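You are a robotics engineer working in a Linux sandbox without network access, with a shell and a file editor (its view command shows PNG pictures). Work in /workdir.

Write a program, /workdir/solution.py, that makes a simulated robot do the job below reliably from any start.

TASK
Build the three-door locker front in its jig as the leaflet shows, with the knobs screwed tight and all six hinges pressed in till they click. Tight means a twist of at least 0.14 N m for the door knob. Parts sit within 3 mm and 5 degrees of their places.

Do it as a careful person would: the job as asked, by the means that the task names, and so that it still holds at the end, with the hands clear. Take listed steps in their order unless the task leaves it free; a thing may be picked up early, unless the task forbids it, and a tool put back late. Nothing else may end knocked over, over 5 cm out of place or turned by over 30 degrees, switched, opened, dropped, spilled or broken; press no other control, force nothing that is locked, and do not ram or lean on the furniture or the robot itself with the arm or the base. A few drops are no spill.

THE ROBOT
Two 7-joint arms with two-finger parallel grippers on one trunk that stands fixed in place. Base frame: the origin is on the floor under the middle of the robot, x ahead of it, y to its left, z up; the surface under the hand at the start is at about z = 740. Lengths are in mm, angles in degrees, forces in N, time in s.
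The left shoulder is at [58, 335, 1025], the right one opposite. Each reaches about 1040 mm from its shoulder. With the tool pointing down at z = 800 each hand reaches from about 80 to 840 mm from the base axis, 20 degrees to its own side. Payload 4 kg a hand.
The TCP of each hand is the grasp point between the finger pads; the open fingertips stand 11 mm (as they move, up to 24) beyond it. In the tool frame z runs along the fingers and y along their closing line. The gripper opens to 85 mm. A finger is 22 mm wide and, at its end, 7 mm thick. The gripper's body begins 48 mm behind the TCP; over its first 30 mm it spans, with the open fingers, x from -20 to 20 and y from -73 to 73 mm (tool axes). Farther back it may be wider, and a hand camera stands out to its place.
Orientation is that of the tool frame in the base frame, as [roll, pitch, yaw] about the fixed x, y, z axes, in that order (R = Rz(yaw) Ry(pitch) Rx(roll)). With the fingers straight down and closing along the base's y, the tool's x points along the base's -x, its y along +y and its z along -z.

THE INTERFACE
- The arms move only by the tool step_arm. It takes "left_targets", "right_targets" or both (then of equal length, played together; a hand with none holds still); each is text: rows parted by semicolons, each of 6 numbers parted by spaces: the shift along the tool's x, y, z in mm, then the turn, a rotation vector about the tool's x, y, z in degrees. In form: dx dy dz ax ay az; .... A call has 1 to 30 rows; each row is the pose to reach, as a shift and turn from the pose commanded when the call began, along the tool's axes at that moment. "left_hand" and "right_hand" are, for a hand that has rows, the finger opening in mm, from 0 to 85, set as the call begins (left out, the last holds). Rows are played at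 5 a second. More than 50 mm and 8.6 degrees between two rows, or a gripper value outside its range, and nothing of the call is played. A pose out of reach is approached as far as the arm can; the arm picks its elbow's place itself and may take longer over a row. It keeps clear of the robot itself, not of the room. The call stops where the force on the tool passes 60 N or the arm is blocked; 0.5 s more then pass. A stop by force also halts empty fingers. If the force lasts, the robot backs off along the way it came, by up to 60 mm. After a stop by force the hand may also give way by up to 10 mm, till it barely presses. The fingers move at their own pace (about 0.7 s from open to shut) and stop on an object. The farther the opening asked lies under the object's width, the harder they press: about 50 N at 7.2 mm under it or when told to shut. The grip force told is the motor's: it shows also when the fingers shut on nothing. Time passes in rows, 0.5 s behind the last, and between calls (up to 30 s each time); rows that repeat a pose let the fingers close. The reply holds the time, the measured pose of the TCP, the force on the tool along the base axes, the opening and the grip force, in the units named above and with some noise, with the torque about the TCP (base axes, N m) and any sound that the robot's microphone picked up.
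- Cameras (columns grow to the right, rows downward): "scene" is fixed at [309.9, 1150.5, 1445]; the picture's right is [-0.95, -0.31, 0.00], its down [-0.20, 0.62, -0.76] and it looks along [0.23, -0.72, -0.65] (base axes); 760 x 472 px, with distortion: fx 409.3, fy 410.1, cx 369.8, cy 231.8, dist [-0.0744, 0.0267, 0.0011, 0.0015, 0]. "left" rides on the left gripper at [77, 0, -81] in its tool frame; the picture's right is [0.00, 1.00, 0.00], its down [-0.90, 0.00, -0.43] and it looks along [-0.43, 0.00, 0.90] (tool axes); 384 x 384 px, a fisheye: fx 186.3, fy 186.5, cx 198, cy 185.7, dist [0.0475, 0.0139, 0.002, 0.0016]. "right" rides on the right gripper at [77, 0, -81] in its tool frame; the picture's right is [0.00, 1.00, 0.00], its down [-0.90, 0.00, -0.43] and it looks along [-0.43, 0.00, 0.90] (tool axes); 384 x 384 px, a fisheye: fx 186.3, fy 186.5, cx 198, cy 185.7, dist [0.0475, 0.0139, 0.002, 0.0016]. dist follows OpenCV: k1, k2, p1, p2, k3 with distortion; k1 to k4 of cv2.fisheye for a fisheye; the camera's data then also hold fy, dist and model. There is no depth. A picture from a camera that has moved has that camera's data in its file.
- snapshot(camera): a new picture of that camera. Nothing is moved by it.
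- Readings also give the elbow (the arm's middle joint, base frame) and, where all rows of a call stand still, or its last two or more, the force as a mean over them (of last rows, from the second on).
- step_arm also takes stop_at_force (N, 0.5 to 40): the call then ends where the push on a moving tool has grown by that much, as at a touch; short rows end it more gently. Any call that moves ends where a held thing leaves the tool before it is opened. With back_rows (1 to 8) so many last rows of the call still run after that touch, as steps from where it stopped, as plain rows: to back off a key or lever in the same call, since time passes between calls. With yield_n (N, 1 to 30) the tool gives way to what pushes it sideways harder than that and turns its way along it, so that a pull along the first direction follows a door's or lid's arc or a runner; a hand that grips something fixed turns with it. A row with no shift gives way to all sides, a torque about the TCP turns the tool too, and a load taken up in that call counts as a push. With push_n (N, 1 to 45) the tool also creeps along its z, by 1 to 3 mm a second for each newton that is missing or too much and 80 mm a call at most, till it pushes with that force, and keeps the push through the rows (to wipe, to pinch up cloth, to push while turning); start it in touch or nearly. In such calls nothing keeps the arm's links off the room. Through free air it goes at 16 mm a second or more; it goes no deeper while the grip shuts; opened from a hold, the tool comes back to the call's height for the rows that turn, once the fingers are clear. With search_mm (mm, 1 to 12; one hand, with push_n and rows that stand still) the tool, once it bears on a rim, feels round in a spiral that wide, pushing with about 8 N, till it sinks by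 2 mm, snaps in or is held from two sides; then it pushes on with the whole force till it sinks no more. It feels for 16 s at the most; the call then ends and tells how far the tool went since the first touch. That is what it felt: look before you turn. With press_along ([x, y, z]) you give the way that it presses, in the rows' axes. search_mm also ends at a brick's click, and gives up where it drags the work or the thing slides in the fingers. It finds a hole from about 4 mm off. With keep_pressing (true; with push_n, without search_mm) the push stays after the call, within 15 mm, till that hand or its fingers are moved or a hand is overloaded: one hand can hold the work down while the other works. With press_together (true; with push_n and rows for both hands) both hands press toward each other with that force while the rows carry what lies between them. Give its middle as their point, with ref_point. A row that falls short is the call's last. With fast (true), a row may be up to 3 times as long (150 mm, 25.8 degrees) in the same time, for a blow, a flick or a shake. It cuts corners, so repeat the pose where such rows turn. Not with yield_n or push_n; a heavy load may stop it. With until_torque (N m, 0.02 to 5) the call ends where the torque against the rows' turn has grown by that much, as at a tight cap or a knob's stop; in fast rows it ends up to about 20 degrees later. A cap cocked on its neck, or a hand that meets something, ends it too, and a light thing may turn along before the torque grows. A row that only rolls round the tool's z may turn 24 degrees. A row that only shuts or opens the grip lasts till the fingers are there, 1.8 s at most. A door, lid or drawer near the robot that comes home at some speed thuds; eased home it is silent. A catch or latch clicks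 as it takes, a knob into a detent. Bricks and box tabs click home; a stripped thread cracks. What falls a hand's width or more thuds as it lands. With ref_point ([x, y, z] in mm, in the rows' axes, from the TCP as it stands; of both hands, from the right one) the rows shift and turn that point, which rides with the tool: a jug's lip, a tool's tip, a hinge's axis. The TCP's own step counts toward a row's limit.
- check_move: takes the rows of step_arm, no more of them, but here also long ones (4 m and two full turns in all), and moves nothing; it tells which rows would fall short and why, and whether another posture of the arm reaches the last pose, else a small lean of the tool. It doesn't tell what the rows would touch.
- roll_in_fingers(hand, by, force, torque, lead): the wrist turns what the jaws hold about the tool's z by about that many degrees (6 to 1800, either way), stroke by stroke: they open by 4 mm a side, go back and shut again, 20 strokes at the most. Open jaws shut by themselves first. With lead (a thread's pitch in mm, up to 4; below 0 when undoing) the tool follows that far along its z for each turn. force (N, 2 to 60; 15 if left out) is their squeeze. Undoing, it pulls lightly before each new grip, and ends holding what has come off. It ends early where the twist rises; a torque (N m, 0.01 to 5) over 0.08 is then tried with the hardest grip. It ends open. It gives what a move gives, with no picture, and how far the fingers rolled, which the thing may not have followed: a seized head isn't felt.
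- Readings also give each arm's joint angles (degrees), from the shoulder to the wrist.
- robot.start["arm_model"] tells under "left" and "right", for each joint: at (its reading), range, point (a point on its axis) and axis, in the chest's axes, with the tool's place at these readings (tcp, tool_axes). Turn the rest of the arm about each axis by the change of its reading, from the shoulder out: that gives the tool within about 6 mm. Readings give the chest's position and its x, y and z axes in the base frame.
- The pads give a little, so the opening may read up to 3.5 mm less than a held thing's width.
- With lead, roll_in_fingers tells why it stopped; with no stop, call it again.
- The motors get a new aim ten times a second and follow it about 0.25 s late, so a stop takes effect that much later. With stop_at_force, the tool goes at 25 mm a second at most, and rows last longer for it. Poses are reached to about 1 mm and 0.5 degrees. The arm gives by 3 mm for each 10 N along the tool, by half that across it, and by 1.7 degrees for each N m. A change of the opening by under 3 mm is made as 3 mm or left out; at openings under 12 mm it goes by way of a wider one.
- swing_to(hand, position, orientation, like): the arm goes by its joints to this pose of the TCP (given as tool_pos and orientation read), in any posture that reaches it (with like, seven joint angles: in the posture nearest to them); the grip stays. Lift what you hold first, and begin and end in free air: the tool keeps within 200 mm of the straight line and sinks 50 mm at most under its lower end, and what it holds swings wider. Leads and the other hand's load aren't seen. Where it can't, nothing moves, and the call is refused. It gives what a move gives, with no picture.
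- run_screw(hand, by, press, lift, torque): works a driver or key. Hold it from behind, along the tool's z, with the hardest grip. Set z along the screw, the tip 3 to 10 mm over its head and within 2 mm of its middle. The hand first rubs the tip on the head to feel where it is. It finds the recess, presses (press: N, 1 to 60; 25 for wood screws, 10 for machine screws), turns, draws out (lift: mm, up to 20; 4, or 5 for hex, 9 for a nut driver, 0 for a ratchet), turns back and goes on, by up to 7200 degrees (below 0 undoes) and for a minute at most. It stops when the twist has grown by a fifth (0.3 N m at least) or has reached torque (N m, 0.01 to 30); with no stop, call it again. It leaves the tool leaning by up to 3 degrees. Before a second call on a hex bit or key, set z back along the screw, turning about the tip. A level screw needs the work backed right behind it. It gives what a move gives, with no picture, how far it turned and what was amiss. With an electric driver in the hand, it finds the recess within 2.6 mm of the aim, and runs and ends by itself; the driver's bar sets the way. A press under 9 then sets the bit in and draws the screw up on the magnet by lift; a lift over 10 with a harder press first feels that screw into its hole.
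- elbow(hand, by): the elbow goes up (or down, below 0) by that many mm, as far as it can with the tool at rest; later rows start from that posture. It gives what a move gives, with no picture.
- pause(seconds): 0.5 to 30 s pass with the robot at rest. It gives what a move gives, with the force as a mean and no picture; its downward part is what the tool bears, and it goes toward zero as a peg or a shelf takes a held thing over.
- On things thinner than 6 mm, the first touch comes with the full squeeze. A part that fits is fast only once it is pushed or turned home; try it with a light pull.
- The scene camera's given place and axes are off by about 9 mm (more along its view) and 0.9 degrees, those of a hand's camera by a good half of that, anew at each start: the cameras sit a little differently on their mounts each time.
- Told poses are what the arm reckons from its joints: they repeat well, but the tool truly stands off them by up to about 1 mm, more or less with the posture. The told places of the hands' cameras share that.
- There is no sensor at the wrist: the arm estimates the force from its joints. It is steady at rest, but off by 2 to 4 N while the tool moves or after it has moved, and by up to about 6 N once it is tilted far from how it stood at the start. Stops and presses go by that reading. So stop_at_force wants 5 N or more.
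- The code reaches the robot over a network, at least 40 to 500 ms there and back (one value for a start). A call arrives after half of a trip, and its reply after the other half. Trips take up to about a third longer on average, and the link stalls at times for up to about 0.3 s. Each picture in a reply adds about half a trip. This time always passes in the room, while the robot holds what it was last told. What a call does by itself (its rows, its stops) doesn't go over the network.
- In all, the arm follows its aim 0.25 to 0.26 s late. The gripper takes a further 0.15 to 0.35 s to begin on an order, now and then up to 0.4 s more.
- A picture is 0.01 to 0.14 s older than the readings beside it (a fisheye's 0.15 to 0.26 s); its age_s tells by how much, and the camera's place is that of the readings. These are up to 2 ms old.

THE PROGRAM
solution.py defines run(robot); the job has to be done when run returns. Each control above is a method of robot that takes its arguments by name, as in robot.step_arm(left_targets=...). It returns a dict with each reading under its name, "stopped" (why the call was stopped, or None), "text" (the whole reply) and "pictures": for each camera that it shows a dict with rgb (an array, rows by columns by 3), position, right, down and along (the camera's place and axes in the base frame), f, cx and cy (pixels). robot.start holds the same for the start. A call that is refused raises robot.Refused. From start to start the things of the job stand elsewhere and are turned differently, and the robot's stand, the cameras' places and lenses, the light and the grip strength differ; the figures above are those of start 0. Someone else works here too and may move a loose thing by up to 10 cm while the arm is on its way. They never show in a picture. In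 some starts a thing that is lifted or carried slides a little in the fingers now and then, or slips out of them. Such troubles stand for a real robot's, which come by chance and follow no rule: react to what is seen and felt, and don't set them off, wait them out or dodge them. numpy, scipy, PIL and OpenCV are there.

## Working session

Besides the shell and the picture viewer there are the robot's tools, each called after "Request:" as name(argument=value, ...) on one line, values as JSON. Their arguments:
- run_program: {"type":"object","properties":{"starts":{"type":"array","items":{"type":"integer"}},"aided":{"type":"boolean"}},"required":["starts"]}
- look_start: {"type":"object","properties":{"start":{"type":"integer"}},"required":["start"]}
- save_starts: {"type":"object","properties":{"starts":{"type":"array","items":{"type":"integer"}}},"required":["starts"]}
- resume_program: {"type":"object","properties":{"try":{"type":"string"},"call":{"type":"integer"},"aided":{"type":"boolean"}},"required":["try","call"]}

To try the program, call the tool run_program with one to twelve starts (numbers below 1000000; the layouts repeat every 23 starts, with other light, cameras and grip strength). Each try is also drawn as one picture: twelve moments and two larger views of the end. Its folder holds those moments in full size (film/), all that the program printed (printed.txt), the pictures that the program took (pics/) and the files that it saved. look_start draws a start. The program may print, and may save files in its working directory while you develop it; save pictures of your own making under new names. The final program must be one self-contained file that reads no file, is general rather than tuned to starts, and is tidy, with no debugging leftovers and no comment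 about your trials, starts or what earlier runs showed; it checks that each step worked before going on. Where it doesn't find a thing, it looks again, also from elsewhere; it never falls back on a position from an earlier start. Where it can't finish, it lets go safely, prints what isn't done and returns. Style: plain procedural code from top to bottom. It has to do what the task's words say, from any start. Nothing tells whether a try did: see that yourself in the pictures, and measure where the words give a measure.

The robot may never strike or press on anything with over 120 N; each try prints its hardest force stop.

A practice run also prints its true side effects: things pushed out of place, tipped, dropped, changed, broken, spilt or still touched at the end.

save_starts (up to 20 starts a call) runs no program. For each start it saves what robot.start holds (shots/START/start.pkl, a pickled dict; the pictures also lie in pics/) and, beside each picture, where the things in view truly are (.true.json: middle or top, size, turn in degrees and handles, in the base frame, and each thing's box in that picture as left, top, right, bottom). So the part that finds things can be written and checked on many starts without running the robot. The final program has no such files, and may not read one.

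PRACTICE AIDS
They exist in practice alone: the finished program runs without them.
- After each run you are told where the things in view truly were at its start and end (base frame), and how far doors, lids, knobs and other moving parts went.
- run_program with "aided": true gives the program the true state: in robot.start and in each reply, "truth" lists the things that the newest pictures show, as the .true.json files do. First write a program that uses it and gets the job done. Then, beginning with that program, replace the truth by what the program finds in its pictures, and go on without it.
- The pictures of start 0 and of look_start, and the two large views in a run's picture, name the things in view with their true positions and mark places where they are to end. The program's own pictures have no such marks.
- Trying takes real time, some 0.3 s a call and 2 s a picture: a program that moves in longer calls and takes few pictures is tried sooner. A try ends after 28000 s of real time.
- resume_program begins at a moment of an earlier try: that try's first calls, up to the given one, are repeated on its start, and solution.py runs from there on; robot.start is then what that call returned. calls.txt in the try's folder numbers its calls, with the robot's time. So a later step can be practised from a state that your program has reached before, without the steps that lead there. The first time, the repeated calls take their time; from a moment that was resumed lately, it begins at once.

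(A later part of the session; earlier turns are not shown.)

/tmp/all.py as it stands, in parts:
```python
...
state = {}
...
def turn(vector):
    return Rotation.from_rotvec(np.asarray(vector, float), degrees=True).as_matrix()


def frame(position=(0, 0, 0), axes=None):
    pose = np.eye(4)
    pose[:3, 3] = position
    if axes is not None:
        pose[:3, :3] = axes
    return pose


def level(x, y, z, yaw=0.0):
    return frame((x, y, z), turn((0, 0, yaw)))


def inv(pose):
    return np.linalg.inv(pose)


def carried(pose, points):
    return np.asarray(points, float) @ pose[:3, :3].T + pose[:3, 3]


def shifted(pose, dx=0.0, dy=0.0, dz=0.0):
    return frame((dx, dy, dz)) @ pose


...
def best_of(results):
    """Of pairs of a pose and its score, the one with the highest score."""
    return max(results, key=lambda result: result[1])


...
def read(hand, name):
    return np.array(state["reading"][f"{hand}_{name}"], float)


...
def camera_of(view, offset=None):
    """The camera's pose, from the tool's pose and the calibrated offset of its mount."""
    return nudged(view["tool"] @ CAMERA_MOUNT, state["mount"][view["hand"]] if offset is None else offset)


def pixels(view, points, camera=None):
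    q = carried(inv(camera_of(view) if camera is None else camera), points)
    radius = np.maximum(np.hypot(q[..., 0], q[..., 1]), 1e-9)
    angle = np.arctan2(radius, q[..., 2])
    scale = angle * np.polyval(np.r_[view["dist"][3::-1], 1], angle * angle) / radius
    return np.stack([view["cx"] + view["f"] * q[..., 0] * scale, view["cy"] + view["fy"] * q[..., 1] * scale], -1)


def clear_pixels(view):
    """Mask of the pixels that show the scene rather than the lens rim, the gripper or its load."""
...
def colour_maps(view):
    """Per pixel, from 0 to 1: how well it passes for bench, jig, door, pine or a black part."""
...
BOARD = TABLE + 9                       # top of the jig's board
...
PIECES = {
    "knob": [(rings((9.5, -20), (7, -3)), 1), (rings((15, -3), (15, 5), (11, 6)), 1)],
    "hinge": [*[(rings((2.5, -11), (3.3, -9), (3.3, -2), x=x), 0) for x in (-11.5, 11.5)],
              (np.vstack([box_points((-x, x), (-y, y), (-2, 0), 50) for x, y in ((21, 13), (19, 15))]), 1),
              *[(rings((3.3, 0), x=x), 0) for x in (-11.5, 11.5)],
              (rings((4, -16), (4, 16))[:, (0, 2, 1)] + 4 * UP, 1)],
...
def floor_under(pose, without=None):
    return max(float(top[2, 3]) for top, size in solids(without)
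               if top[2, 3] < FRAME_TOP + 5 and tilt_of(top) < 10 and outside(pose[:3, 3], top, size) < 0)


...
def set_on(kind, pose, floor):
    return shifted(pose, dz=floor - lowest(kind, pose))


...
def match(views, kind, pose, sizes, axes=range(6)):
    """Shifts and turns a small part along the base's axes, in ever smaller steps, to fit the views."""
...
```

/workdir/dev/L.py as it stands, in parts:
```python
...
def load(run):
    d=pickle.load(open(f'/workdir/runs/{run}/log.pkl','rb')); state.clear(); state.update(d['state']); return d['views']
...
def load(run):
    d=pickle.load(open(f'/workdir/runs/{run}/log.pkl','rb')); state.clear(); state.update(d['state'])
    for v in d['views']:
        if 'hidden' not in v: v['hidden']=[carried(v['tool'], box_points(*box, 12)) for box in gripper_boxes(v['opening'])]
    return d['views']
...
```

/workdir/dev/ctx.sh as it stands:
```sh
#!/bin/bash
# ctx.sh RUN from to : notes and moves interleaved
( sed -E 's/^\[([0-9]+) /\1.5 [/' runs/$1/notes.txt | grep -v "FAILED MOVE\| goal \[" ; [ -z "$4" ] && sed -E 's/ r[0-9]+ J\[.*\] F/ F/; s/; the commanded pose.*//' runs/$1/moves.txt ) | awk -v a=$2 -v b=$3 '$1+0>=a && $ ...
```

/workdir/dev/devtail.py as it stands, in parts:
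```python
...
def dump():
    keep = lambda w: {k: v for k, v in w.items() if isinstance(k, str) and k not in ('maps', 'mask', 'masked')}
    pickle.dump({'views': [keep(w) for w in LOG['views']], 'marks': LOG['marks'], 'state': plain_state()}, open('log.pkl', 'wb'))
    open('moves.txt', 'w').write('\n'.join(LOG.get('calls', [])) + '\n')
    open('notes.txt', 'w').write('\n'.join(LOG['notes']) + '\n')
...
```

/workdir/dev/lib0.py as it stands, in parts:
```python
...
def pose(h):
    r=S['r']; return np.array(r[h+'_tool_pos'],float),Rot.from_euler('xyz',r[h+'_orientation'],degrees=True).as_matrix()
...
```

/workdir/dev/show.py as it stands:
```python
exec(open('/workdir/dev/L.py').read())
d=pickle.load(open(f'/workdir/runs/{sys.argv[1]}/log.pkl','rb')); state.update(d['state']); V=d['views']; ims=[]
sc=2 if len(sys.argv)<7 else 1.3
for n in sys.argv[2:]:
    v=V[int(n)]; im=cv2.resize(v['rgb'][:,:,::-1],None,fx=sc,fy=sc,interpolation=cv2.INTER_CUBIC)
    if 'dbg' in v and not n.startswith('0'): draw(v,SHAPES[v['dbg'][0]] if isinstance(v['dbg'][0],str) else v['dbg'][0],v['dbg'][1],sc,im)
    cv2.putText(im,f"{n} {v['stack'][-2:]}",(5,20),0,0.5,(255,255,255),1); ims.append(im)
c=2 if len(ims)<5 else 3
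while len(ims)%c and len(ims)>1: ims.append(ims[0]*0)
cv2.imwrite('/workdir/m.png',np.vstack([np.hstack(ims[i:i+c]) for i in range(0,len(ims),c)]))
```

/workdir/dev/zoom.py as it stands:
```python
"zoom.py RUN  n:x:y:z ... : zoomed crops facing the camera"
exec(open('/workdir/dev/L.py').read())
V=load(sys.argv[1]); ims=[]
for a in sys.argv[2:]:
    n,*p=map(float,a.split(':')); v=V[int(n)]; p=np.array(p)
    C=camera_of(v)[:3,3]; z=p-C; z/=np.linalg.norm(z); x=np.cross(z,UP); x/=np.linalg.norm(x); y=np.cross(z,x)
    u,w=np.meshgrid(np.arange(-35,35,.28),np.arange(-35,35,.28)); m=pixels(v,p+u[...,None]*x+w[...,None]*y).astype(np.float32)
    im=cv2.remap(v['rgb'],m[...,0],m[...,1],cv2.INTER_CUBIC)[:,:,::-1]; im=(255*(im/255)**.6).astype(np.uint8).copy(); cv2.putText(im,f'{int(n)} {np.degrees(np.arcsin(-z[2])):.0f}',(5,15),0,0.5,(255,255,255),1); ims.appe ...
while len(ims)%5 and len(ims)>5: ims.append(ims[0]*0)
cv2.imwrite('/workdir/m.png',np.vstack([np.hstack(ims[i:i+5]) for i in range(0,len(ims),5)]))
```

```bash
cd /workdir && dev/ctx.sh 023_start18 292 312; echo; dev/ctx.sh 023_start22 300 320; grep -h " roll " runs/023_start{12,14,15,16,18,22,40}/notes.txt | cut -c1-260
```

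```text
292 t764 carry_out/lift step l [352. -72.7 803.7] [150. 0. 0.] F[-0.1 -0.7 -1. ] w29.6 
293 t768 travel/move step l [503.9 261.4 827.5] [150. -0. 0.] F[ 0. -1.2 -1.3] w29.6 
294 t769 carry_out/lower_into step l [503.8 261.4 827.3] [150. -0. 0.] F[-0.2 -1.1 -1.4] w29.6 
295 t770 lower_into/move step l [505.3 260.6 815.9] [150. 0. 0.] F[-1.2 -0.7 -1.5] w29.6 
296 t772 carry_out/lower_into step l [504.6 260.7 809.5] [150. 0. 1.] F[-0.3 -1.1 -1.6] w29.6 ["stopped in row 6 (left hand): the force on the tool changed by as much as 
296.5 [t772 v79] down [ 0.09 -0.22 9.2 -0.15 -0.26 -0.15]
297 t781 carry_out/lower_into step l [502.1 263.1 805. ] [149. 0. 1.] F[-1.2 -1.8 0. ] w29.6 ['the left tool went since the first touch: [-2.9, 2.3, -0.2]', 'stopped in r
297.5 [t781 v79] search [-2.24 -2.71 4.7 -0.13 -0.62 -0.55]
298 t845 run/install roll l [503.6 262.9 813.9] [319. -1. -1.] F[ 0.5 -1. -0.8] w43.2 ['fingers rolled: 910.0', 'strokes: 6']
298.5 [t845 v79] roll [503.6, 262.9, 813.9] [-179.4, 0.7, 138.6] F [0.5, -1.0, -0.8] M [0.22, 0.19, -0.13] w 43.20 ['fingers rolled: 910.0', 'strokes: 6']
299 t878 run/install roll l [502.8 261.7 815.9] [318. -1. 1.] F[-0.6 -0.2 -0.9] w42.4 ['stops so far: 1, the hardest at 60 N', 'stopped: the force on the tool passed its 
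299.5 [t878 v79] roll [502.8, 261.7, 815.9] [179.3, 0.7, 138.2] F [-0.6, -0.2, -0.9] M [0.24, -0.06, -0.16] w 42.40 ['stops so far: 1, the hardest at 60 N', 'stopped: the
300 t881 run/install roll l [502.3 261.2 819.3] [318. -1. 1.] F[ 1.3 0.7 -1.6] w0.0 ['stops so far: 1, the hardest at 60 N', 'fingers rolled: 0.0', 'strokes: 0', 'stopped
300.5 [t881 v79] roll [502.3, 261.2, 819.3] [179.3, 0.6, 138.2] F [1.3, 0.7, -1.6] M [0.0, 0.14, -0.1] w 0.00 ['stops so far: 1, the hardest at 60 N', 'fingers rolled: 0.
301 t884 run/install roll l [502.3 261.1 819.3] [318. -1. 1.] F[ 1. 0.7 -1.5] w0.0 ['stops so far: 1, the hardest at 60 N', 'fingers rolled: 0.0', 'strokes: 0', 'stopped:
301.5 [t884 v79] roll [502.3, 261.1, 819.3] [179.3, 0.6, 138.2] F [1.0, 0.7, -1.5] M [-0.01, 0.11, -0.13] w 0.00 ['stops so far: 1, the hardest at 60 N', 'fingers rolled:
302 t887 run/install roll l [502.3 261.1 819.3] [318. -1. 1.] F[ 1.2 0.7 -1.6] w0.0 ['stops so far: 1, the hardest at 60 N', 'fingers rolled: 0.0', 'strokes: 0', 'stopped
302.5 [t887 v79] roll [502.3, 261.1, 819.3] [179.3, 0.6, 138.2] F [1.2, 0.7, -1.6] M [-0.01, 0.15, -0.12] w 0.00 ['stops so far: 1, the hardest at 60 N', 'fingers rolled:
303 t889 run/install roll l [502.3 261.1 819.3] [318. -1. 1.] F[ 1. 0.7 -1.6] w0.0 ['stops so far: 1, the hardest at 60 N', 'fingers rolled: 0.0', 'strokes: 0', 'stopped:
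303.5 [t889 v79] roll [502.3, 261.1, 819.3] [179.3, 0.6, 138.2] F [1.0, 0.7, -1.6] M [0.01, 0.12, -0.11] w 0.00 ['stops so far: 1, the hardest at 60 N', 'fingers rolled: 
303.5 [t889 v79] SETBACK a knob does not get tight
304 t891 install/let_go step l [502.2 261.1 819.2] [318. -1. 1.] F[ 0.9 0.7 -1.7] w24.1 ['stops so far: 1, the hardest at 60 N']
305 t894 run/install step l [502.6 262.1 869.5] [318. -1. 1.] F[ 0.1 -0.7 -1.9] w24.1 ['stops so far: 1, the hardest at 60 N']
306 t899 travel/move step l [502.7 261.5 904.2] [118. -1. 1.] F[-1.4 -1.2 -0.6] w69.9 ['stops so far: 1, the hardest at 60 N']
307 t904 travel/move step l [503. 262. 940.4] [278. -1. 1.] F[ 0.1 -1.7 -1. ] w69.9 ['stops so far: 1, the hardest at 60 N']
308 t910 travel/move step l [462.6 267.2 949.5] [170. -0. 0.] F[ 0.4 -0.8 -0.2] w69.9 ['stops so far: 1, the hardest at 60 N']
310 t913 travel/move step l [460.5 176.2 831.7] [171. 0. -0.] F[-0.1 -0.5 -0.2] w69.9 ['stops so far: 1, the hardest at 60 N']
312 t915 travel/move step l [422.9 277.9 832.1] [171. -0. -0.] F[ 0.8 -0.2 -1.3] w69.9 ['stops so far: 1, the hardest at 60 N']

300 t1014 carry_out/lift step l [693.1 61.8 803.7] [150. 0. 0.] F[ 0. 1.3 -3.4] w29.6 
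301 t1019 travel/move step l [454.1 355.8 828.1] [150. -0. -0.] F[ 0.4 1.4 -1.2] w29.6 
302 t1020 carry_out/lower_into step l [453.8 355.7 827.8] [150. -0. -0.] F[-0.8 1.8 -0.9] w29.6 
303 t1021 lower_into/move step l [454.5 356.3 815.9] [150. -0. -0.] F[ 0. 2.7 -0.6] w29.6 
304 t1024 carry_out/lower_into step l [454.6 356.3 810.1] [150. 0. 0.] F[-0.9 1.2 -0.5] w29.6 ["stopped in row 5 (left hand): the force on the tool changed by as much as 
304.5 [t1024 v81] down [-0.29 -0.11 9.7 0.11 -0.41 0.1 ]
305 t1033 carry_out/lower_into step l [452.6 358.6 804.8] [150. -1. 1.] F[-2.4 -0.3 -0.9] w29.6 ['the left tool went since the first touch: [-2.0, 2.4, -5.0]', 'stopped i
305.5 [t1033 v81] search [-2.53 -2.37 4.41 -0.99 -0.7 -0.19]
306 t1099 run/install roll l [453.5 358.2 811.5] [329. 0. -1.] F[-1. 0.8 0.8] w43.6 ['fingers rolled: 900.0', 'strokes: 6']
306.5 [t1099 v81] roll [453.5, 358.2, 811.5] [-178.6, -0.3, 149.1] F [-1.0, 0.8, 0.8] M [-0.15, -0.22, 0.19] w 43.60 ['fingers rolled: 900.0', 'strokes: 6']
307 t1147 run/install roll l [453.8 359.7 819.7] [149. -0. 1.] F[-2.1 1.8 -0.5] w0.0 ['fingers rolled: 360.0', 'strokes: 3', 'stopped: the grip shut on nothing']
307.5 [t1147 v81] roll [453.8, 359.7, 819.7] [178.7, 0.4, -31.2] F [-2.1, 1.8, -0.5] M [-0.21, -0.24, 0.16] w 0.00 ['fingers rolled: 360.0', 'strokes: 3', 'stopped: the g
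308 t1149 run/install roll l [453.9 359.7 819.7] [149. -0. 1.] F[-2.1 1.7 -0.5] w0.0 ['fingers rolled: 0.0', 'strokes: 0', 'stopped: the jaws are shut, and hold nothing']
308.5 [t1149 v81] roll [453.9, 359.7, 819.7] [178.7, 0.4, -31.2] F [-2.1, 1.7, -0.5] M [-0.22, -0.25, 0.17] w 0.00 ['fingers rolled: 0.0', 'strokes: 0', 'stopped: the jaw
309 t1152 run/install roll l [453.9 359.7 819.7] [149. -0. 1.] F[-2.1 1.7 -0.6] w0.0 ['fingers rolled: 0.0', 'strokes: 0', 'stopped: the jaws are shut, and hold nothing']
309.5 [t1152 v81] roll [453.9, 359.7, 819.7] [178.7, 0.4, -31.2] F [-2.1, 1.7, -0.6] M [-0.23, -0.24, 0.14] w 0.00 ['fingers rolled: 0.0', 'strokes: 0', 'stopped: the jaw
310 t1154 run/install roll l [453.9 359.7 819.7] [149. -0. 1.] F[-2.1 1.7 -0.5] w0.0 ['fingers rolled: 0.0', 'strokes: 0', 'stopped: the jaws are shut, and hold nothing']
310.5 [t1154 v81] roll [453.9, 359.7, 819.7] [178.7, 0.4, -31.2] F [-2.1, 1.7, -0.5] M [-0.23, -0.24, 0.15] w 0.00 ['fingers rolled: 0.0', 'strokes: 0', 'stopped: the jaw
311 t1157 run/install roll l [453.9 359.7 819.7] [149. -0. 1.] F[-2.1 1.8 -0.6] w0.0 ['fingers rolled: 0.0', 'strokes: 0', 'stopped: the jaws are shut, and hold nothing']
311.5 [t1157 v81] roll [453.9, 359.7, 819.7] [178.7, 0.4, -31.2] F [-2.1, 1.8, -0.6] M [-0.24, -0.22, 0.17] w 0.00 ['fingers rolled: 0.0', 'strokes: 0', 'stopped: the jaw
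311.5 [t1157 v81] SETBACK a knob does not get tight
312 t1159 install/let_go step l [453.9 359.7 819.6] [149. -0. 1.] F[-1.5 2.8 0. ] w24.0 
313 t1161 run/install step l [453.8 360. 869.8] [149. -0. 1.] F[-1. 1.1 -2.1] w24.0 
314 t1164 travel/move step l [413.5 357.2 948.6] [183. -0. 0.] F[ 1. 1.6 -0.2] w70.0 
316 t1168 travel/move step l [426.6 259. 831.9] [183. -0. -0.] F[-0.9 0.1 0.9] w70.0 
318 t1170 travel/move step l [368.8 350.5 831.7] [183. 0. 0.] F[-0.2 0.8 -0.4] w70.0 
320 t1173 travel/move step l [417.4 447. 832.2] [183. 0. 0.] F[-1.8 1.3 -1.6] w70.0 
[257 t498 v74] roll [503.1, -35.0, 806.7] [-180.0, 0.1, -169.5] F [0.3, -1.4, 0.8] M [0.07, 0.04, 0.02] w 42.80 ['fingers rolled: 860.0', 'strokes: 6']
[258 t567 v74] roll [502.1, -35.9, 805.8] [-179.9, 0.0, -159.5] F [-0.2, 0.4, 1.1] M [-0.15, -0.07, 0.02] w 43.90 ['fingers rolled: 710.0', 'strokes: 5']
[259 t636 v74] roll [502.5, -36.4, 806.1] [-179.9, -0.3, 20.5] F [0.3, -0.8, -0.2] M [0.1, 0.02, 0.02] w 43.90 ['fingers rolled: 589.0', 'strokes: 6', 'stopped: the twist at the wrist rose to the torque asked for']
[276 t732 v77] roll [503.9, 159.0, 804.5] [-179.4, 0.5, -129.8] F [0.3, -0.8, 0.8] M [0.08, 0.03, 0.13] w 42.80 ['fingers rolled: 880.0', 'strokes: 6']
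[277 t793 v77] roll [501.4, 158.6, 803.7] [-180.0, 0.3, -129.9] F [0.3, -0.3, 0.8] M [-0.05, -0.03, 0.04] w 42.10 ['fingers rolled: 720.0', 'strokes: 5']
[278 t857 v77] roll [502.5, 159.2, 803.1] [179.9, -0.5, 25.1] F [0.1, -1.1, -0.3] M [0.1, 0.14, 0.12] w 42.80 ['fingers rolled: 553.0', 'strokes: 6', 'stopped: the twist at the wrist rose to the torque asked for']
[306 t983 v81] roll [504.1, 357.0, 804.1] [-180.0, 0.2, 149.8] F [2.9, -1.7, 0.8] M [0.17, 0.44, -0.01] w 42.80 ['fingers rolled: 900.0', 'strokes: 6']
[307 t1044 v81] roll [503.6, 357.2, 804.0] [179.3, -0.1, 149.8] F [3.6, -1.2, 2.1] M [0.24, 0.58, -0.08] w 42.50 ['fingers rolled: 720.0', 'strokes: 5']
[308 t1110 v81] roll [503.1, 358.0, 802.3] [-179.3, 0.9, -37.0] F [3.8, -2.2, 1.6] M [0.33, 0.34, -0.02] w 42.80 ['fingers rolled: 541.0', 'strokes: 6', 'stopped: the twist at the wrist rose to the torque asked for']
[269 t613 v72] roll [503.9, 14.5, 804.4] [-179.9, 0.8, -160.1] F [-0.2, -2.0, -0.8] M [0.28, -0.11, 0.0] w 43.80 ['fingers rolled: 850.0', 'strokes: 6']
[270 t675 v72] roll [501.5, 14.7, 803.7] [-179.9, 0.0, -160.8] F [-0.1, -1.4, -0.7] M [0.22, 0.14, 0.05] w 42.70 ['fingers rolled: 720.0', 'strokes: 5']
[271 t741 v72] roll [503.1, 13.5, 803.9] [179.5, -0.5, 22.9] F [0.2, -1.7, -0.6] M [0.19, -0.04, 0.04] w 43.00 ['fingers rolled: 570.0', 'strokes: 6', 'stopped: the twist at the wrist rose to the torque asked for']
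[288 t837 v75] roll [505.2, 209.7, 804.3] [179.6, -0.5, -109.7] F [1.1, -1.7, -1.5] M [0.31, 0.22, 0.0] w 41.60 ['fingers rolled: 860.0', 'strokes: 6']
[289 t900 v75] roll [505.0, 210.5, 803.3] [179.9, -0.4, -109.6] F [1.0, -1.8, 0.0] M [0.37, 0.22, -0.03] w 42.00 ['fingers rolled: 720.0', 'strokes: 5']
[290 t966 v75] roll [504.7, 208.7, 801.9] [-179.7, 0.5, 82.4] F [-0.2, -1.2, -1.6] M [0.1, 0.07, 0.1] w 43.00 ['fingers rolled: 579.0', 'strokes: 6', 'stopped: the twist at the wrist rose to the torque asked for']
[319 t1116 v79] roll [504.2, 406.6, 804.2] [-179.8, -0.2, 159.6] F [0.6, 2.2, 0.0] M [-0.35, 0.07, 0.03] w 42.70 ['fingers rolled: 890.0', 'strokes: 6']
[320 t1178 v79] roll [503.0, 405.4, 805.4] [-179.4, -0.4, 159.7] F [1.0, 0.2, -0.2] M [-0.04, 0.11, 0.16] w 42.70 ['fingers rolled: 720.0', 'strokes: 5']
[321 t1244 v79] roll [502.9, 407.5, 808.0] [179.9, 0.0, -39.5] F [1.4, 0.0, 0.9] M [0.19, 0.14, 0.13] w 43.80 ['fingers rolled: 559.0', 'strokes: 6', 'stopped: the twist at the wrist rose to the torque asked for']
[253 t530 v70] roll [503.8, 113.1, 804.2] [179.1, 0.0, -130.5] F [0.6, -0.3, -0.8] M [0.08, -0.09, 0.15] w 41.90 ['fingers rolled: 820.0', 'strokes: 6']
[254 t592 v70] roll [503.6, 113.5, 804.4] [179.0, -0.3, -130.6] F [1.9, 0.0, -0.6] M [-0.07, -0.1, 0.22] w 41.90 ['fingers rolled: 720.0', 'strokes: 5']
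[255 t660 v70] roll [504.1, 113.6, 803.0] [-178.4, 0.2, 27.7] F [0.3, -0.7, 0.6] M [0.04, -0.25, 0.09] w 43.70 ['fingers rolled: 605.0', 'strokes: 6', 'stopped: the twist at the wrist rose to the torque asked for']
[284 t801 v74] roll [504.0, 311.4, 803.5] [-179.8, -0.9, 148.5] F [1.1, 0.4, 0.5] M [-0.11, 0.27, 0.0] w 41.90 ['fingers rolled: 900.0', 'strokes: 6']
[285 t862 v74] roll [504.1, 311.0, 803.0] [179.5, -0.6, 148.2] F [-0.3, -0.1, 0.6] M [-0.08, 0.0, 0.06] w 41.90 ['fingers rolled: 720.0', 'strokes: 5']
[286 t919 v74] roll [503.3, 311.2, 803.0] [178.9, 0.1, -151.2] F [1.9, 0.0, -1.2] M [-0.07, 0.4, -0.01] w 41.50 ['fingers rolled: 501.0', 'strokes: 5', 'stopped: the twist at the wrist rose to the torque asked for']
[315 t1055 v78] roll [505.0, 507.2, 804.0] [-179.4, 0.2, 170.1] F [1.0, 1.2, -0.2] M [-0.22, 0.24, 0.0] w 42.80 ['fingers rolled: 910.0', 'strokes: 6']
[316 t1118 v78] roll [503.4, 507.1, 804.6] [-179.5, 0.1, 179.6] F [0.2, 0.4, 0.3] M [-0.23, 0.14, 0.0] w 42.80 ['fingers rolled: 710.0', 'strokes: 5']
[317 t1174 v78] roll [504.3, 507.0, 804.9] [-180.0, -0.5, -141.7] F [2.0, 1.0, 0.8] M [-0.24, 0.55, 0.01] w 43.10 ['fingers rolled: 500.0', 'strokes: 5', 'stopped: the twist at the wrist rose to the torque asked for']
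[245 t463 v68] roll [553.2, 13.8, 803.3] [179.1, 0.1, -150.5] F [-1.0, 0.8, -0.5] M [-0.07, -0.14, -0.04] w 43.90 ['fingers rolled: 840.0', 'strokes: 6']
[246 t528 v68] roll [552.2, 14.4, 804.0] [179.3, 0.0, -150.6] F [0.4, 0.9, -0.9] M [-0.1, -0.01, 0.01] w 43.90 ['fingers rolled: 720.0', 'strokes: 5']
[247 t603 v68] roll [552.6, 15.2, 803.9] [-179.5, 0.2, 21.7] F [1.2, 0.7, 0.6] M [-0.08, 0.18, 0.09] w 43.20 ['fingers rolled: 579.0', 'strokes: 6', 'stopped: the twist at the wrist rose to the torque asked for']
[275 t723 v72] roll [554.9, 211.7, 803.5] [-179.1, 0.3, 140.1] F [-0.2, -0.8, -1.4] M [0.16, 0.03, -0.07] w 42.70 ['fingers rolled: 910.0', 'strokes: 6']
[276 t786 v72] roll [554.2, 212.4, 807.6] [-179.2, 0.4, 139.5] F [0.2, 0.8, -0.8] M [-0.07, 0.04, -0.16] w 43.20 ['fingers rolled: 720.0', 'strokes: 5']
[277 t842 v72] roll [553.4, 212.1, 810.7] [-179.4, -0.3, -174.8] F [-0.7, 0.1, 0.9] M [0.06, -0.04, -0.03] w 43.20 ['fingers rolled: 490.0', 'strokes: 5', 'stopped: the twist at the wrist rose to the torque asked for']
[307 t977 v76] roll [555.1, 407.1, 805.8] [-179.9, -0.3, 169.1] F [-0.2, -1.2, -0.4] M [0.14, 0.01, -0.15] w 42.70 ['fingers rolled: 880.0', 'strokes: 6']
[308 t1038 v76] roll [554.5, 407.6, 804.4] [179.3, -0.6, 169.0] F [1.9, -0.5, 0.7] M [0.14, 0.37, -0.1] w 43.90 ['fingers rolled: 720.0', 'strokes: 5']
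[309 t1104 v76] roll [553.1, 408.4, 803.0] [-179.1, 0.9, -38.0] F [0.5, 0.2, 0.9] M [0.1, -0.03, -0.06] w 43.90 ['fingers rolled: 553.0', 'strokes: 6', 'stopped: the twist at the wrist rose to the torque asked for']
[267 t583 v75] roll [504.4, 64.6, 804.2] [179.7, -0.1, -140.2] F [1.3, 1.2, 2.5] M [-0.16, 0.09, 0.06] w 43.20 ['fingers rolled: 830.0', 'strokes: 6']
[268 t644 v75] roll [504.2, 64.8, 804.0] [-179.8, 0.5, -140.4] F [-0.3, 1.4, 2.8] M [-0.08, -0.13, -0.03] w 42.40 ['fingers rolled: 720.0', 'strokes: 5']
[269 t710 v75] roll [504.4, 65.9, 803.0] [-179.5, -0.7, 21.6] F [0.5, 0.7, 1.7] M [-0.1, 0.0, -0.03] w 42.80 ['fingers rolled: 605.0', 'strokes: 6', 'stopped: the twist at the wrist rose to the torque asked for']
[298 t845 v79] roll [503.6, 262.9, 813.9] [-179.4, 0.7, 138.6] F [0.5, -1.0, -0.8] M [0.22, 0.19, -0.13] w 43.20 ['fingers rolled: 910.0', 'strokes: 6']
[299 t878 v79] roll [502.8, 261.7, 815.9] [179.3, 0.7, 138.2] F [-0.6, -0.2, -0.9] M [0.24, -0.06, -0.16] w 42.40 ['stops so far: 1, the hardest at 60 N', 'stopped: the force on the tool passed its limit at 60 N (the readings are from after the stop); the comm
[300 t881 v79] roll [502.3, 261.2, 819.3] [179.3, 0.6, 138.2] F [1.3, 0.7, -1.6] M [0.0, 0.14, -0.1] w 0.00 ['stops so far: 1, the hardest at 60 N', 'fingers rolled: 0.0', 'strokes: 0', 'stopped: the jaws are shut, and hold nothing']
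[301 t884 v79] roll [502.3, 261.1, 819.3] [179.3, 0.6, 138.2] F [1.0, 0.7, -1.5] M [-0.01, 0.11, -0.13] w 0.00 ['stops so far: 1, the hardest at 60 N', 'fingers rolled: 0.0', 'strokes: 0', 'stopped: the jaws are shut, and hold nothing']
[302 t887 v79] roll [502.3, 261.1, 819.3] [179.3, 0.6, 138.2] F [1.2, 0.7, -1.6] M [-0.01, 0.15, -0.12] w 0.00 ['stops so far: 1, the hardest at 60 N', 'fingers rolled: 0.0', 'strokes: 0', 'stopped: the jaws are shut, and hold nothing']
[303 t889 v79] roll [502.3, 261.1, 819.3] [179.3, 0.6, 138.2] F [1.0, 0.7, -1.6] M [0.01, 0.12, -0.11] w 0.00 ['stops so far: 1, the hardest at 60 N', 'fingers rolled: 0.0', 'strokes: 0', 'stopped: the jaws are shut, and hold nothing']
[321 t999 v84] roll [504.0, 262.4, 798.6] [-178.8, 0.0, -113.7] F [1.1, -1.1, -1.1] M [0.27, 0.17, -0.18] w 43.60 ['stops so far: 1, the hardest at 60 N', 'fingers rolled: 876.0', 'strokes: 7', 'stopped: the twist at the wrist rose to the torque asked for']
[350 t1132 v88] roll [503.4, 458.2, 803.4] [-179.9, -0.5, 170.3] F [-0.9, -0.7, -2.6] M [0.25, 0.02, -0.11] w 43.90 ['stops so far: 1, the hardest at 60 N', 'fingers rolled: 880.0', 'strokes: 6']
[351 t1193 v88] roll [502.1, 458.5, 802.5] [179.8, 0.4, 170.2] F [-1.1, 0.1, -0.4] M [0.34, -0.11, -0.02] w 43.90 ['stops so far: 1, the hardest at 60 N', 'fingers rolled: 720.0', 'strokes: 5']
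[352 t1258 v88] roll [501.6, 458.7, 801.6] [-179.0, 0.1, -35.2] F [0.6, 0.8, 0.3] M [0.06, 0.09, -0.11] w 43.20 ['stops so far: 1, the hardest at 60 N', 'fingers rolled: 553.0', 'strokes: 6', 'stopped: the twist at the wrist rose to the torque asked for']
[255 t581 v74] roll [454.4, -36.8, 805.6] [-179.7, 0.3, -169.5] F [-0.3, 1.4, 0.2] M [-0.28, -0.12, 0.1] w 44.00 ['fingers rolled: 860.0', 'strokes: 6']
[256 t642 v74] roll [453.9, -37.2, 806.3] [179.6, 0.4, -169.1] F [0.4, 1.9, -0.5] M [-0.3, -0.03, -0.01] w 43.20 ['fingers rolled: 720.0', 'strokes: 5']
[257 t709 v74] roll [454.6, -37.0, 808.2] [-178.7, -0.3, 19.5] F [0.6, 0.7, -0.6] M [-0.18, 0.02, -0.02] w 43.60 ['fingers rolled: 585.0', 'strokes: 6', 'stopped: the twist at the wrist rose to the torque asked for']
[275 t827 v77] roll [453.2, 161.2, 805.9] [179.8, -0.9, -130.3] F [0.3, 0.4, -0.5] M [-0.12, -0.02, 0.06] w 42.80 ['fingers rolled: 850.0', 'strokes: 6']
[276 t902 v77] roll [453.6, 161.5, 804.7] [178.8, -0.4, -130.6] F [-0.2, 1.1, 0.3] M [-0.14, -0.12, 0.13] w 42.80 ['fingers rolled: 900.0', 'strokes: 6']
[277 t956 v77] roll [455.4, 160.1, 806.8] [-178.0, 0.6, 56.7] F [-0.3, 1.5, -0.1] M [-0.3, -0.05, -0.06] w 44.00 ['fingers rolled: 399.0', 'strokes: 5', 'stopped: the twist at the wrist rose to the torque asked for']
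[306 t1099 v81] roll [453.5, 358.2, 811.5] [-178.6, -0.3, 149.1] F [-1.0, 0.8, 0.8] M [-0.15, -0.22, 0.19] w 43.60 ['fingers rolled: 900.0', 'strokes: 6']
[307 t1147 v81] roll [453.8, 359.7, 819.7] [178.7, 0.4, -31.2] F [-2.1, 1.8, -0.5] M [-0.21, -0.24, 0.16] w 0.00 ['fingers rolled: 360.0', 'strokes: 3', 'stopped: the grip shut on nothing']
[308 t1149 v81] roll [453.9, 359.7, 819.7] [178.7, 0.4, -31.2] F [-2.1, 1.7, -0.5] M [-0.22, -0.25, 0.17] w 0.00 ['fingers rolled: 0.0', 'strokes: 0', 'stopped: the jaws are shut, and hold nothing']
[309 t1152 v81] roll [453.9, 359.7, 819.7] [178.7, 0.4, -31.2] F [-2.1, 1.7, -0.6] M [-0.23, -0.24, 0.14] w 0.00 ['fingers rolled: 0.0', 'strokes: 0', 'stopped: the jaws are shut, and hold nothing']
[310 t1154 v81] roll [453.9, 359.7, 819.7] [178.7, 0.4, -31.2] F [-2.1, 1.7, -0.5] M [-0.23, -0.24, 0.15] w 0.00 ['fingers rolled: 0.0', 'strokes: 0', 'stopped: the jaws are shut, and hold nothing']
[311 t1157 v81] roll [453.9, 359.7, 819.7] [178.7, 0.4, -31.2] F [-2.1, 1.8, -0.6] M [-0.24, -0.22, 0.17] w 0.00 ['fingers rolled: 0.0', 'strokes: 0', 'stopped: the jaws are shut, and hold nothing']
[327 t1258 v86] roll [453.7, 355.7, 798.5] [179.7, 0.0, -146.4] F [-1.0, 3.0, -0.4] M [-0.64, -0.12, 0.12] w 43.60 ['fingers rolled: 888.0', 'strokes: 7', 'stopped: the twist at the wrist rose to the torque asked for']
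[335 t709 v92] roll [604.9, -34.5, 804.3] [-179.7, 0.5, -149.8] F [0.8, 0.2, 0.8] M [-0.1, 0.27, 0.18] w 42.80 ['fingers rolled: 870.0', 'strokes: 6']
[336 t771 v92] roll [603.4, -34.4, 803.6] [-179.7, 0.0, -150.0] F [0.0, 0.6, 2.1] M [-0.16, -0.09, 0.02] w 41.60 ['fingers rolled: 720.0', 'strokes: 5']
[337 t838 v92] roll [603.5, -34.0, 803.6] [179.2, -0.3, -10.9] F [0.1, 0.7, 0.9] M [-0.22, 0.13, 0.02] w 42.40 ['fingers rolled: 559.0', 'strokes: 6', 'stopped: the twist at the wrist rose to the torque asked for']
[365 t967 v96] roll [604.3, 162.5, 803.4] [180.0, 0.5, 150.6] F [-1.2, -0.9, -1.1] M [0.13, -0.18, 0.05] w 43.70 ['fingers rolled: 900.0', 'strokes: 6']
[366 t1042 v96] roll [603.9, 161.1, 801.6] [179.9, 0.2, 150.3] F [0.6, 0.4, 0.0] M [0.01, 0.14, 0.04] w 43.70 ['fingers rolled: 900.0', 'strokes: 6']
[367 t1084 v96] roll [603.8, 162.5, 801.2] [179.8, 0.0, -173.9] F [0.0, -1.6, 0.1] M [0.24, 0.11, 0.05] w 42.80 ['fingers rolled: 320.0', 'strokes: 4', 'stopped: the twist at the wrist rose to the torque asked for']
[397 t1220 v100] roll [604.3, 357.9, 805.8] [-179.9, -0.5, 170.1] F [0.0, -3.0, -0.6] M [0.47, -0.12, 0.08] w 42.40 ['fingers rolled: 880.0', 'strokes: 6']
[398 t1281 v100] roll [603.6, 357.9, 804.5] [179.8, 0.5, 170.4] F [-0.2, -1.1, -1.6] M [0.21, 0.01, 0.0] w 43.70 ['fingers rolled: 720.0', 'strokes: 5']
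[399 t1345 v100] roll [603.3, 359.0, 802.5] [-179.4, 0.0, -35.7] F [1.5, -2.9, -1.8] M [0.48, 0.29, 0.11] w 43.70 ['fingers rolled: 553.0', 'strokes: 6', 'stopped: the twist at the wrist rose to the torque asked for']
```

```bash
cd /workdir && cat > dev/t12.py <<'EOF'
exec(open('/workdir/dev/L.py').read())
import time
CASES=[('019_start0',3,(321,80),'33'),('019_start0',10,(368,-4),'160'),('019_start0',23,(553,-112),'160'),('019_start0',39,(398,156),'160'),('019_start0',124,(563,-102),'160'),('019_start0',129,(321,253),'0?'),
('023_start40',107,(425,-380),'tray'),('022_start11',92,(449,-280),'tray'),('023_start19',83,(497,-127),'180'),('023_start19',108,(352,-75),'180'),('023_start19',130,(352,-75),'180'),('023_start19',135,(352,862),'180'),('023_start19',171,(309,896),'180')]
def classes(views,kind,rough):
    place = match(views, kind, rough, (8, 4, 2), (0, 1, 2))[0]
    floor=floor_under(place); out=[]
    for rest in ((0,0,0),(33,0,0),(88,0,0),(0,160,0),(0,180,0)):
        poses = [set_on(kind, frame(place[:3, 3], turn((0, 0, yaw)) @ turn(rest)), floor) for yaw in range(0,360,30)]
        if not any(rest): poses += [shifted(pose, dz=-9) for pose in poses if floor > BOARD]
        tried = sorted((match(views, kind, pose, (4,), (0, 1)) for pose in poses), key=lambda result: -result[1])
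        out.append(best_of(match(views, kind, pose, (2, 1, 0.5), (0, 1, 5)) for pose, _ in tried[:3]))
    return out
if __name__=='__main__':
  last=None; ims=[]; found={}
  for run,n,xy,what in CASES:
    if run!=last: V=load(run); last=run
    state['parts']=[p for p in state['parts'] if p['kind'] not in PIECES and p['placed']]
    views=V[n-2:n+1]; t=time.time()
    out=classes(views,'hinge',level(*xy,755)); found[run,n]=out
    print(run,n,what,' '.join(f'{s:.3f}' for _,s in out),f'{time.time()-t:.0f}s',flush=True)
  pickle.dump(found,open('/workdir/dev/h12.pkl','wb'))
EOF
python3 dev/t12.py
```

```text
019_start0 3 33 0.751 0.841 0.516 0.674 0.724 1s
019_start0 10 160 0.716 0.681 0.493 0.886 0.741 1s
019_start0 23 160 0.689 0.663 0.436 0.848 0.706 1s
019_start0 39 160 0.697 0.668 0.474 0.811 0.707 1s
019_start0 124 160 0.807 0.743 0.462 0.820 0.837 2s
019_start0 129 0? 0.888 0.793 0.462 0.753 0.848 2s
023_start40 107 tray 0.863 0.678 0.410 0.697 0.680 2s
022_start11 92 tray 0.869 0.664 0.424 0.689 0.661 1s
023_start19 83 180 0.845 0.735 0.478 0.764 0.899 1s
023_start19 108 180 0.828 0.744 0.475 0.767 0.881 1s
023_start19 130 180 0.840 0.737 0.499 0.761 0.900 1s
023_start19 135 180 0.804 0.699 0.450 0.758 0.866 2s
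023_start19 171 180 0.799 0.700 0.455 0.756 0.855 2s
```

```bash
cd /workdir && dev/ctx.sh 023_start22 55 100 1; grep -h " jig " runs/02[23]*/notes.txt | cut -c1-120
```

```text
56.5 [t118 v22] take plain rail [-0.39 0.35 0.06 -0. -0.3 -0.23] 36.0
59.5 [t121 v23] load plain rail [ 0.07 0.3 -0.19 0.24 0.07 -0.19] 0.97
62.5 [t125 v24] load plain rail [ 0. -0.04 -0.06 0. 0.01 0.01] 0.97
64.5 [t129 v24] down [-0.04 0.33 -0.26 0.24 -0.01 -0.07]
68.5 [t135 v25] verify plain rail [-0.01 0.35 -1.41 0.07 -0.09 -0.05] 0.98
68.5 [t135 v25] step drilled rail fit left 0.00 [337.51 128.52] [593.03 159.92] 0.00
72.5 [t143 v27] jig [501.59 158.62 749. ] 0.09 [ 1.56 -1.32 0. 0. 0. 0.1 ] 0.34
72.5 [t143 v27] SETBACK the jig's edges are not to be seen
82.5 [t159 v31] examined drilled rail [338.03 131.93] [337.47 128.43 758. ] 0.00 0.94
82.5 [t159 v31] step drilled rail fit left 0.00 [337.47 128.43] [593.03 159.92] 0.00
86.5 [t168 v33] jig [500.26 160.04 749. ] 0.02 [0.22 0.11 0. 0. 0. 0.03] 0.91
88.5 [t171 v34] inspect drilled rail [ 0.11 0.44 0. 0. 0. -0.06] 0.98
91.5 [t178 v34] take drilled rail [ 0.27 0.27 -0.04 0.1 -0.1 0.13] 36.0
94.5 [t181 v35] load drilled rail [ 0. -0.51 0.48 0.27 -0.91 0.16] 0.97
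97.5 [t186 v36] load drilled rail [-0.06 -0.03 -0.1 -0.12 -0.73 0. ] 0.97
99.5 [t191 v36] down [ 0.26 -0.45 0.89 0.15 -0.13 -0.07]
[51 t96 v21] jig [599.46 259.31 749.  ] -0.03 [-1.54  0.31  0.    0.    0.   -0.03] 0.65
[72 t126 v27] jig [600.   260.43 749.  ] 0.07 [0.54 1.12 0.   0.   0.   0.1 ] 0.68
[89 t147 v39] jig [600.19 260.69 749.  ] 0.02 [-0.81 -1.31  0.    0.    0.    0.02] 0.94
[110 t176 v45] jig [600.1  260.32 749.  ] 0.05 [-0.09 -0.37  0.    0.    0.    0.03] 0.82
[51 t121 v21] jig [649.74 159.91 749.  ] 0.00 [ 0.74 -0.09  0.    0.    0.    0.  ] 0.80
[72 t161 v27] jig [649.24 160.04 749.  ] 0.01 [-0.5   0.13  0.    0.    0.    0.  ] 0.87
[64 t117 v27] jig [550.32 160.24 749.  ] 0.07 [0.32 0.24 0.   0.   0.   0.07] 0.87
[85 t148 v33] jig [549.83 160.39 749.  ] 0.10 [-0.49  0.15  0.    0.    0.    0.03] 0.82
[51 t103 v21] jig [549.59 210.35 749.  ] 0.10 [-0.41 -0.65  0.    0.    0.    0.1 ] 0.98
[73 t143 v27] jig [549.53 210.01 749.  ] 0.02 [-0.06 -0.34  0.    0.    0.   -0.08] 0.98
[52 t106 v21] jig [550.56 309.29 749.  ] -0.03 [ 0.56 -0.71  0.    0.    0.   -0.03] 0.98
[75 t148 v27] jig [549.94 309.84 749.  ] -0.07 [-0.62  0.55  0.    0.    0.   -0.04] 0.92
[51 t91 v21] jig [600.35 209.92 749.  ] 0.05 [-0.65 -1.08  0.    0.    0.    0.05] 0.86
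[74 t122 v27] jig [600.01 210.17 749.  ] 0.04 [-0.34  0.25  0.    0.    0.   -0.01] 0.88
[51 t104 v21] jig [549.67 260.22 749.  ] 0.02 [-0.32  1.22  0.    0.    0.   -0.48] 0.89
[73 t143 v27] jig [550.33 260.4  749.  ] 0.15 [0.67 0.18 0.   0.   0.   0.13] 0.59
[51 t94 v21] jig [550.28 260.27 749.  ] 0.02 [0.28 1.27 0.   0.   0.   0.02] 0.90
[72 t124 v27] jig [550.51 259.97 749.  ] 0.02 [ 0.22 -0.3   0.    0.    0.   -0.  ] 0.63
[50 t95 v21] jig [549.47 260.67 749.  ] 0.03 [-0.53  1.67  0.    0.    0.    0.03] 0.98
[73 t134 v27] jig [549.68 260.55 749.  ] 0.06 [ 0.21 -0.12  0.    0.    0.    0.03] 0.98
[51 t107 v21] jig [500.03 159.93 749.  ] -0.01 [-1.97 -0.07  0.    0.    0.   -0.01] 0.91
[72 t143 v27] jig [501.59 158.62 749.  ] 0.09 [ 1.56 -1.32  0.    0.    0.    0.1 ] 0.34
[86 t168 v33] jig [500.26 160.04 749.  ] 0.02 [0.22 0.11 0.   0.   0.   0.03] 0.91
[51 t100 v21] jig [650.26 160.72 749.  ] 0.10 [ 1.26 -2.28  0.    0.    0.    0.1 ] 0.89
[74 t135 v27] jig [650.3  161.01 749.  ] 0.12 [0.04 0.29 0.   0.   0.   0.02] 0.83
```

```bash
cd /workdir && python3 dev/zoom.py 019_start0 122:563:-102:748 123:563:-102:748 124:563:-102:748 125:563:-102:748 126:563:-102:748 127:321:253:748 128:321:253:748 129:321:253:748 1:321:80:748 2:321:80:748; dev/ctx.sh 019_start0 620 690 1
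```

```text
620.5 [t1926 v120] take hinge [-0.86 0.07 -1. 0. 0.1 -0.2 ] 14.4
620.5 [t1926 v120] SETBACK the fingers missed a hinge
630.5 [t1938 v124] examined hinge [ 564.34 -102.94] [ 562.84 -101.94 747.76] 160.00 0.82
630.5 [t1938 v124] step hinge relay left 55.50 [ 562.84 -101.94] [321.34 278.06] 70.00
633.5 [t1955 v125] inspect hinge [-1.44 0.95 0.52 -0. -0. 0. ] 0.79
636.5 [t1961 v125] take hinge [ 0.81 -0.03 -0.25 -0.21 0.1 0.26] 32.0
639.5 [t1971 v125] laid [-3.02 0.42 0.87 -0.23 0. 0.41]
649.5 [t1984 v129] examined hinge [321.34 254.06] [320.84 253.06 752.58] 7.00 0.84
649.5 [t1984 v129] step hinge fit right 0 [320.84 253.06] [624.51 17.26] 0.00
652.5 [t1994 v130] mark [-11.39 -1.1 ] 0.93
652.5 [t1994 v130] mark [12.16 -1.13] 0.98
654.5 [t1998 v131] inspect hinge [ -4.76 0.14 -10.64 7. 0.05 -0.79] 0.71
657.5 [t2004 v131] take hinge [ 0.01 0.09 0.49 0.2 -0.1 -0.19] 31.7
661.5 [t2012 v132] load hinge [-2.34 0.7 0.76 0.14 5.29 0.48] 0.45
663.5 [t2016 v132] down [ 0.39 -0.09 -1.37 0.02 -0.41 0.05]
663.5 [t2016 v132] askew -0.23 -0.18
669.5 [t2029 v132] pressed 6.40 5.20 [-11.1 3.8 45.2] 
675.5 [t2040 v132] pressed 6.70 5.70 [-8.7 4.7 43.1] 
681.5 [t2050 v132] pressed 6.60 6.00 [-13.4 -9.7 49.2] 
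683.5 [t2052 v132] SETBACK a hinge does not click
```

View /workdir/m.png

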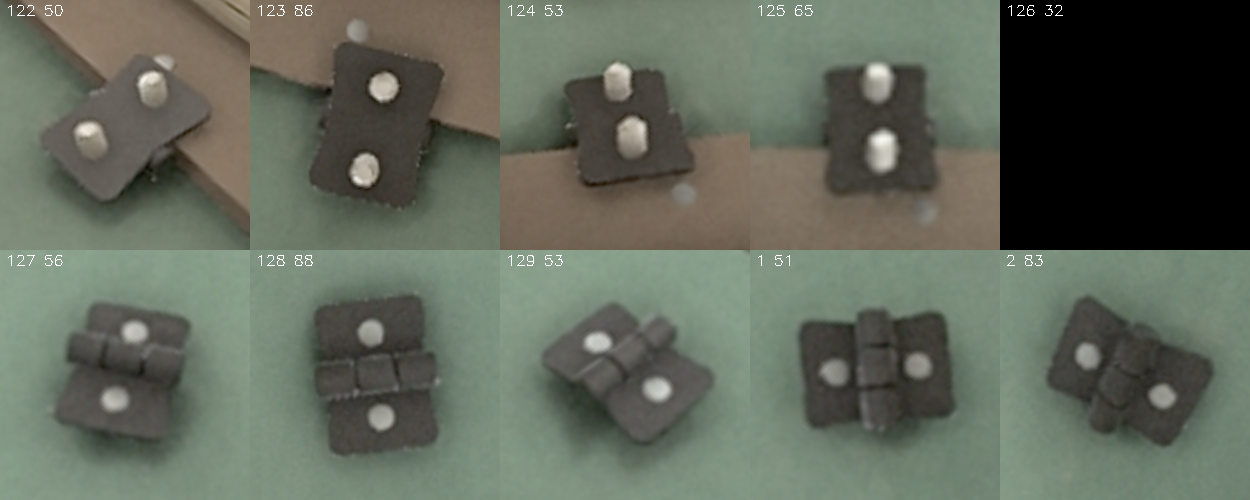

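```bash
cd /workdir && cat > dev/t13.py <<'EOF'
__name__='x'
exec(open('/workdir/dev/t12.py').read())
def likeness(views, kind, pose):
    common, total = 0.0, 1.0
    for view in views:
        camera = camera_of(view)
        centre = pixels(view, pose[:3, 3], camera).round()
        drawn = np.zeros((303, 303, 2), np.uint8)
        for points, black in PIECES[kind][::1 if carried(inv(pose), camera[:3, 3])[2] > 0 else -1]:
            outline = cv2.convexHull(((pixels(view, carried(pose, points), camera) - centre) * 3 + 151.5).astype(np.int32))
            cv2.fillConvexPoly(drawn, outline, (255 * black, 255 * (1-black)))
        drawn = cv2.resize(drawn, (101, 101), interpolation=cv2.INTER_AREA)
        seen, clear = (cv2.getRectSubPix(image, (101,101), centre) for image in (colour_maps(view)["black"], clear_pixels(view)))
        near = (cv2.dilate(drawn[...,0], np.ones((11, 11))) > 0) & (clear > 0)
        (drawn, bright), seen = cv2.GaussianBlur(drawn, (0, 0), 0.7)[near].T / 255, seen[near]
        common, total = common + np.minimum(drawn, seen).sum(), total + np.maximum(drawn, seen).sum() + K*np.maximum(bright+seen-1,0).sum()
    return common / total
for K in (2,5):
  last=None
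  for run,n,xy,what in CASES:
    if run!=last: V=load(run); last=run
    state['parts']=[p for p in state['parts'] if p['kind'] not in PIECES and p['placed']]
    views=V[n-2:n+1]; t=time.time()
    out=classes(views,'hinge',level(*xy,755))
    print(K,run,n,what,' '.join(f'{s:.3f}' for _,s in out),f'{time.time()-t:.0f}s',flush=True)
EOF
python3 dev/t13.py; python3 dev/show.py 023_start22 026 027 032 033
```

```text
2 019_start0 3 33 0.733 0.823 0.470 0.610 0.663 2s
2 019_start0 10 160 0.704 0.656 0.453 0.872 0.707 2s
2 019_start0 23 160 0.671 0.644 0.400 0.826 0.671 2s
2 019_start0 39 160 0.682 0.646 0.418 0.782 0.675 2s
2 019_start0 124 160 0.797 0.731 0.419 0.791 0.814 2s
2 019_start0 129 0? 0.873 0.776 0.425 0.684 0.794 2s
2 023_start40 107 tray 0.851 0.641 0.364 0.616 0.607 2s
2 022_start11 92 tray 0.861 0.625 0.391 0.611 0.596 2s
2 023_start19 83 180 0.842 0.732 0.452 0.729 0.887 2s
2 023_start19 108 180 0.823 0.740 0.452 0.735 0.869 2s
2 023_start19 130 180 0.836 0.734 0.476 0.721 0.889 2s
2 023_start19 135 180 0.797 0.687 0.435 0.720 0.852 2s
2 023_start19 171 180 0.788 0.681 0.437 0.716 0.838 3s
5 019_start0 3 33 0.709 0.796 0.427 0.540 0.589 2s
5 019_start0 10 160 0.689 0.640 0.410 0.851 0.661 2s
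5 019_start0 23 160 0.647 0.621 0.365 0.798 0.636 2s
5 019_start0 39 160 0.663 0.617 0.377 0.747 0.632 2s
5 019_start0 124 160 0.783 0.718 0.400 0.753 0.785 2s
5 019_start0 129 0? 0.850 0.757 0.375 0.611 0.725 2s
5 023_start40 107 tray 0.833 0.592 0.332 0.525 0.525 2s
5 022_start11 92 tray 0.844 0.572 0.350 0.525 0.518 2s
5 023_start19 83 180 0.836 0.727 0.428 0.685 0.871 2s
5 023_start19 108 180 0.815 0.736 0.427 0.691 0.852 2s
5 023_start19 130 180 0.831 0.728 0.449 0.675 0.873 3s
5 023_start19 135 180 0.787 0.671 0.411 0.675 0.832 3s
5 023_start19 171 180 0.773 0.668 0.412 0.670 0.812 3s
```

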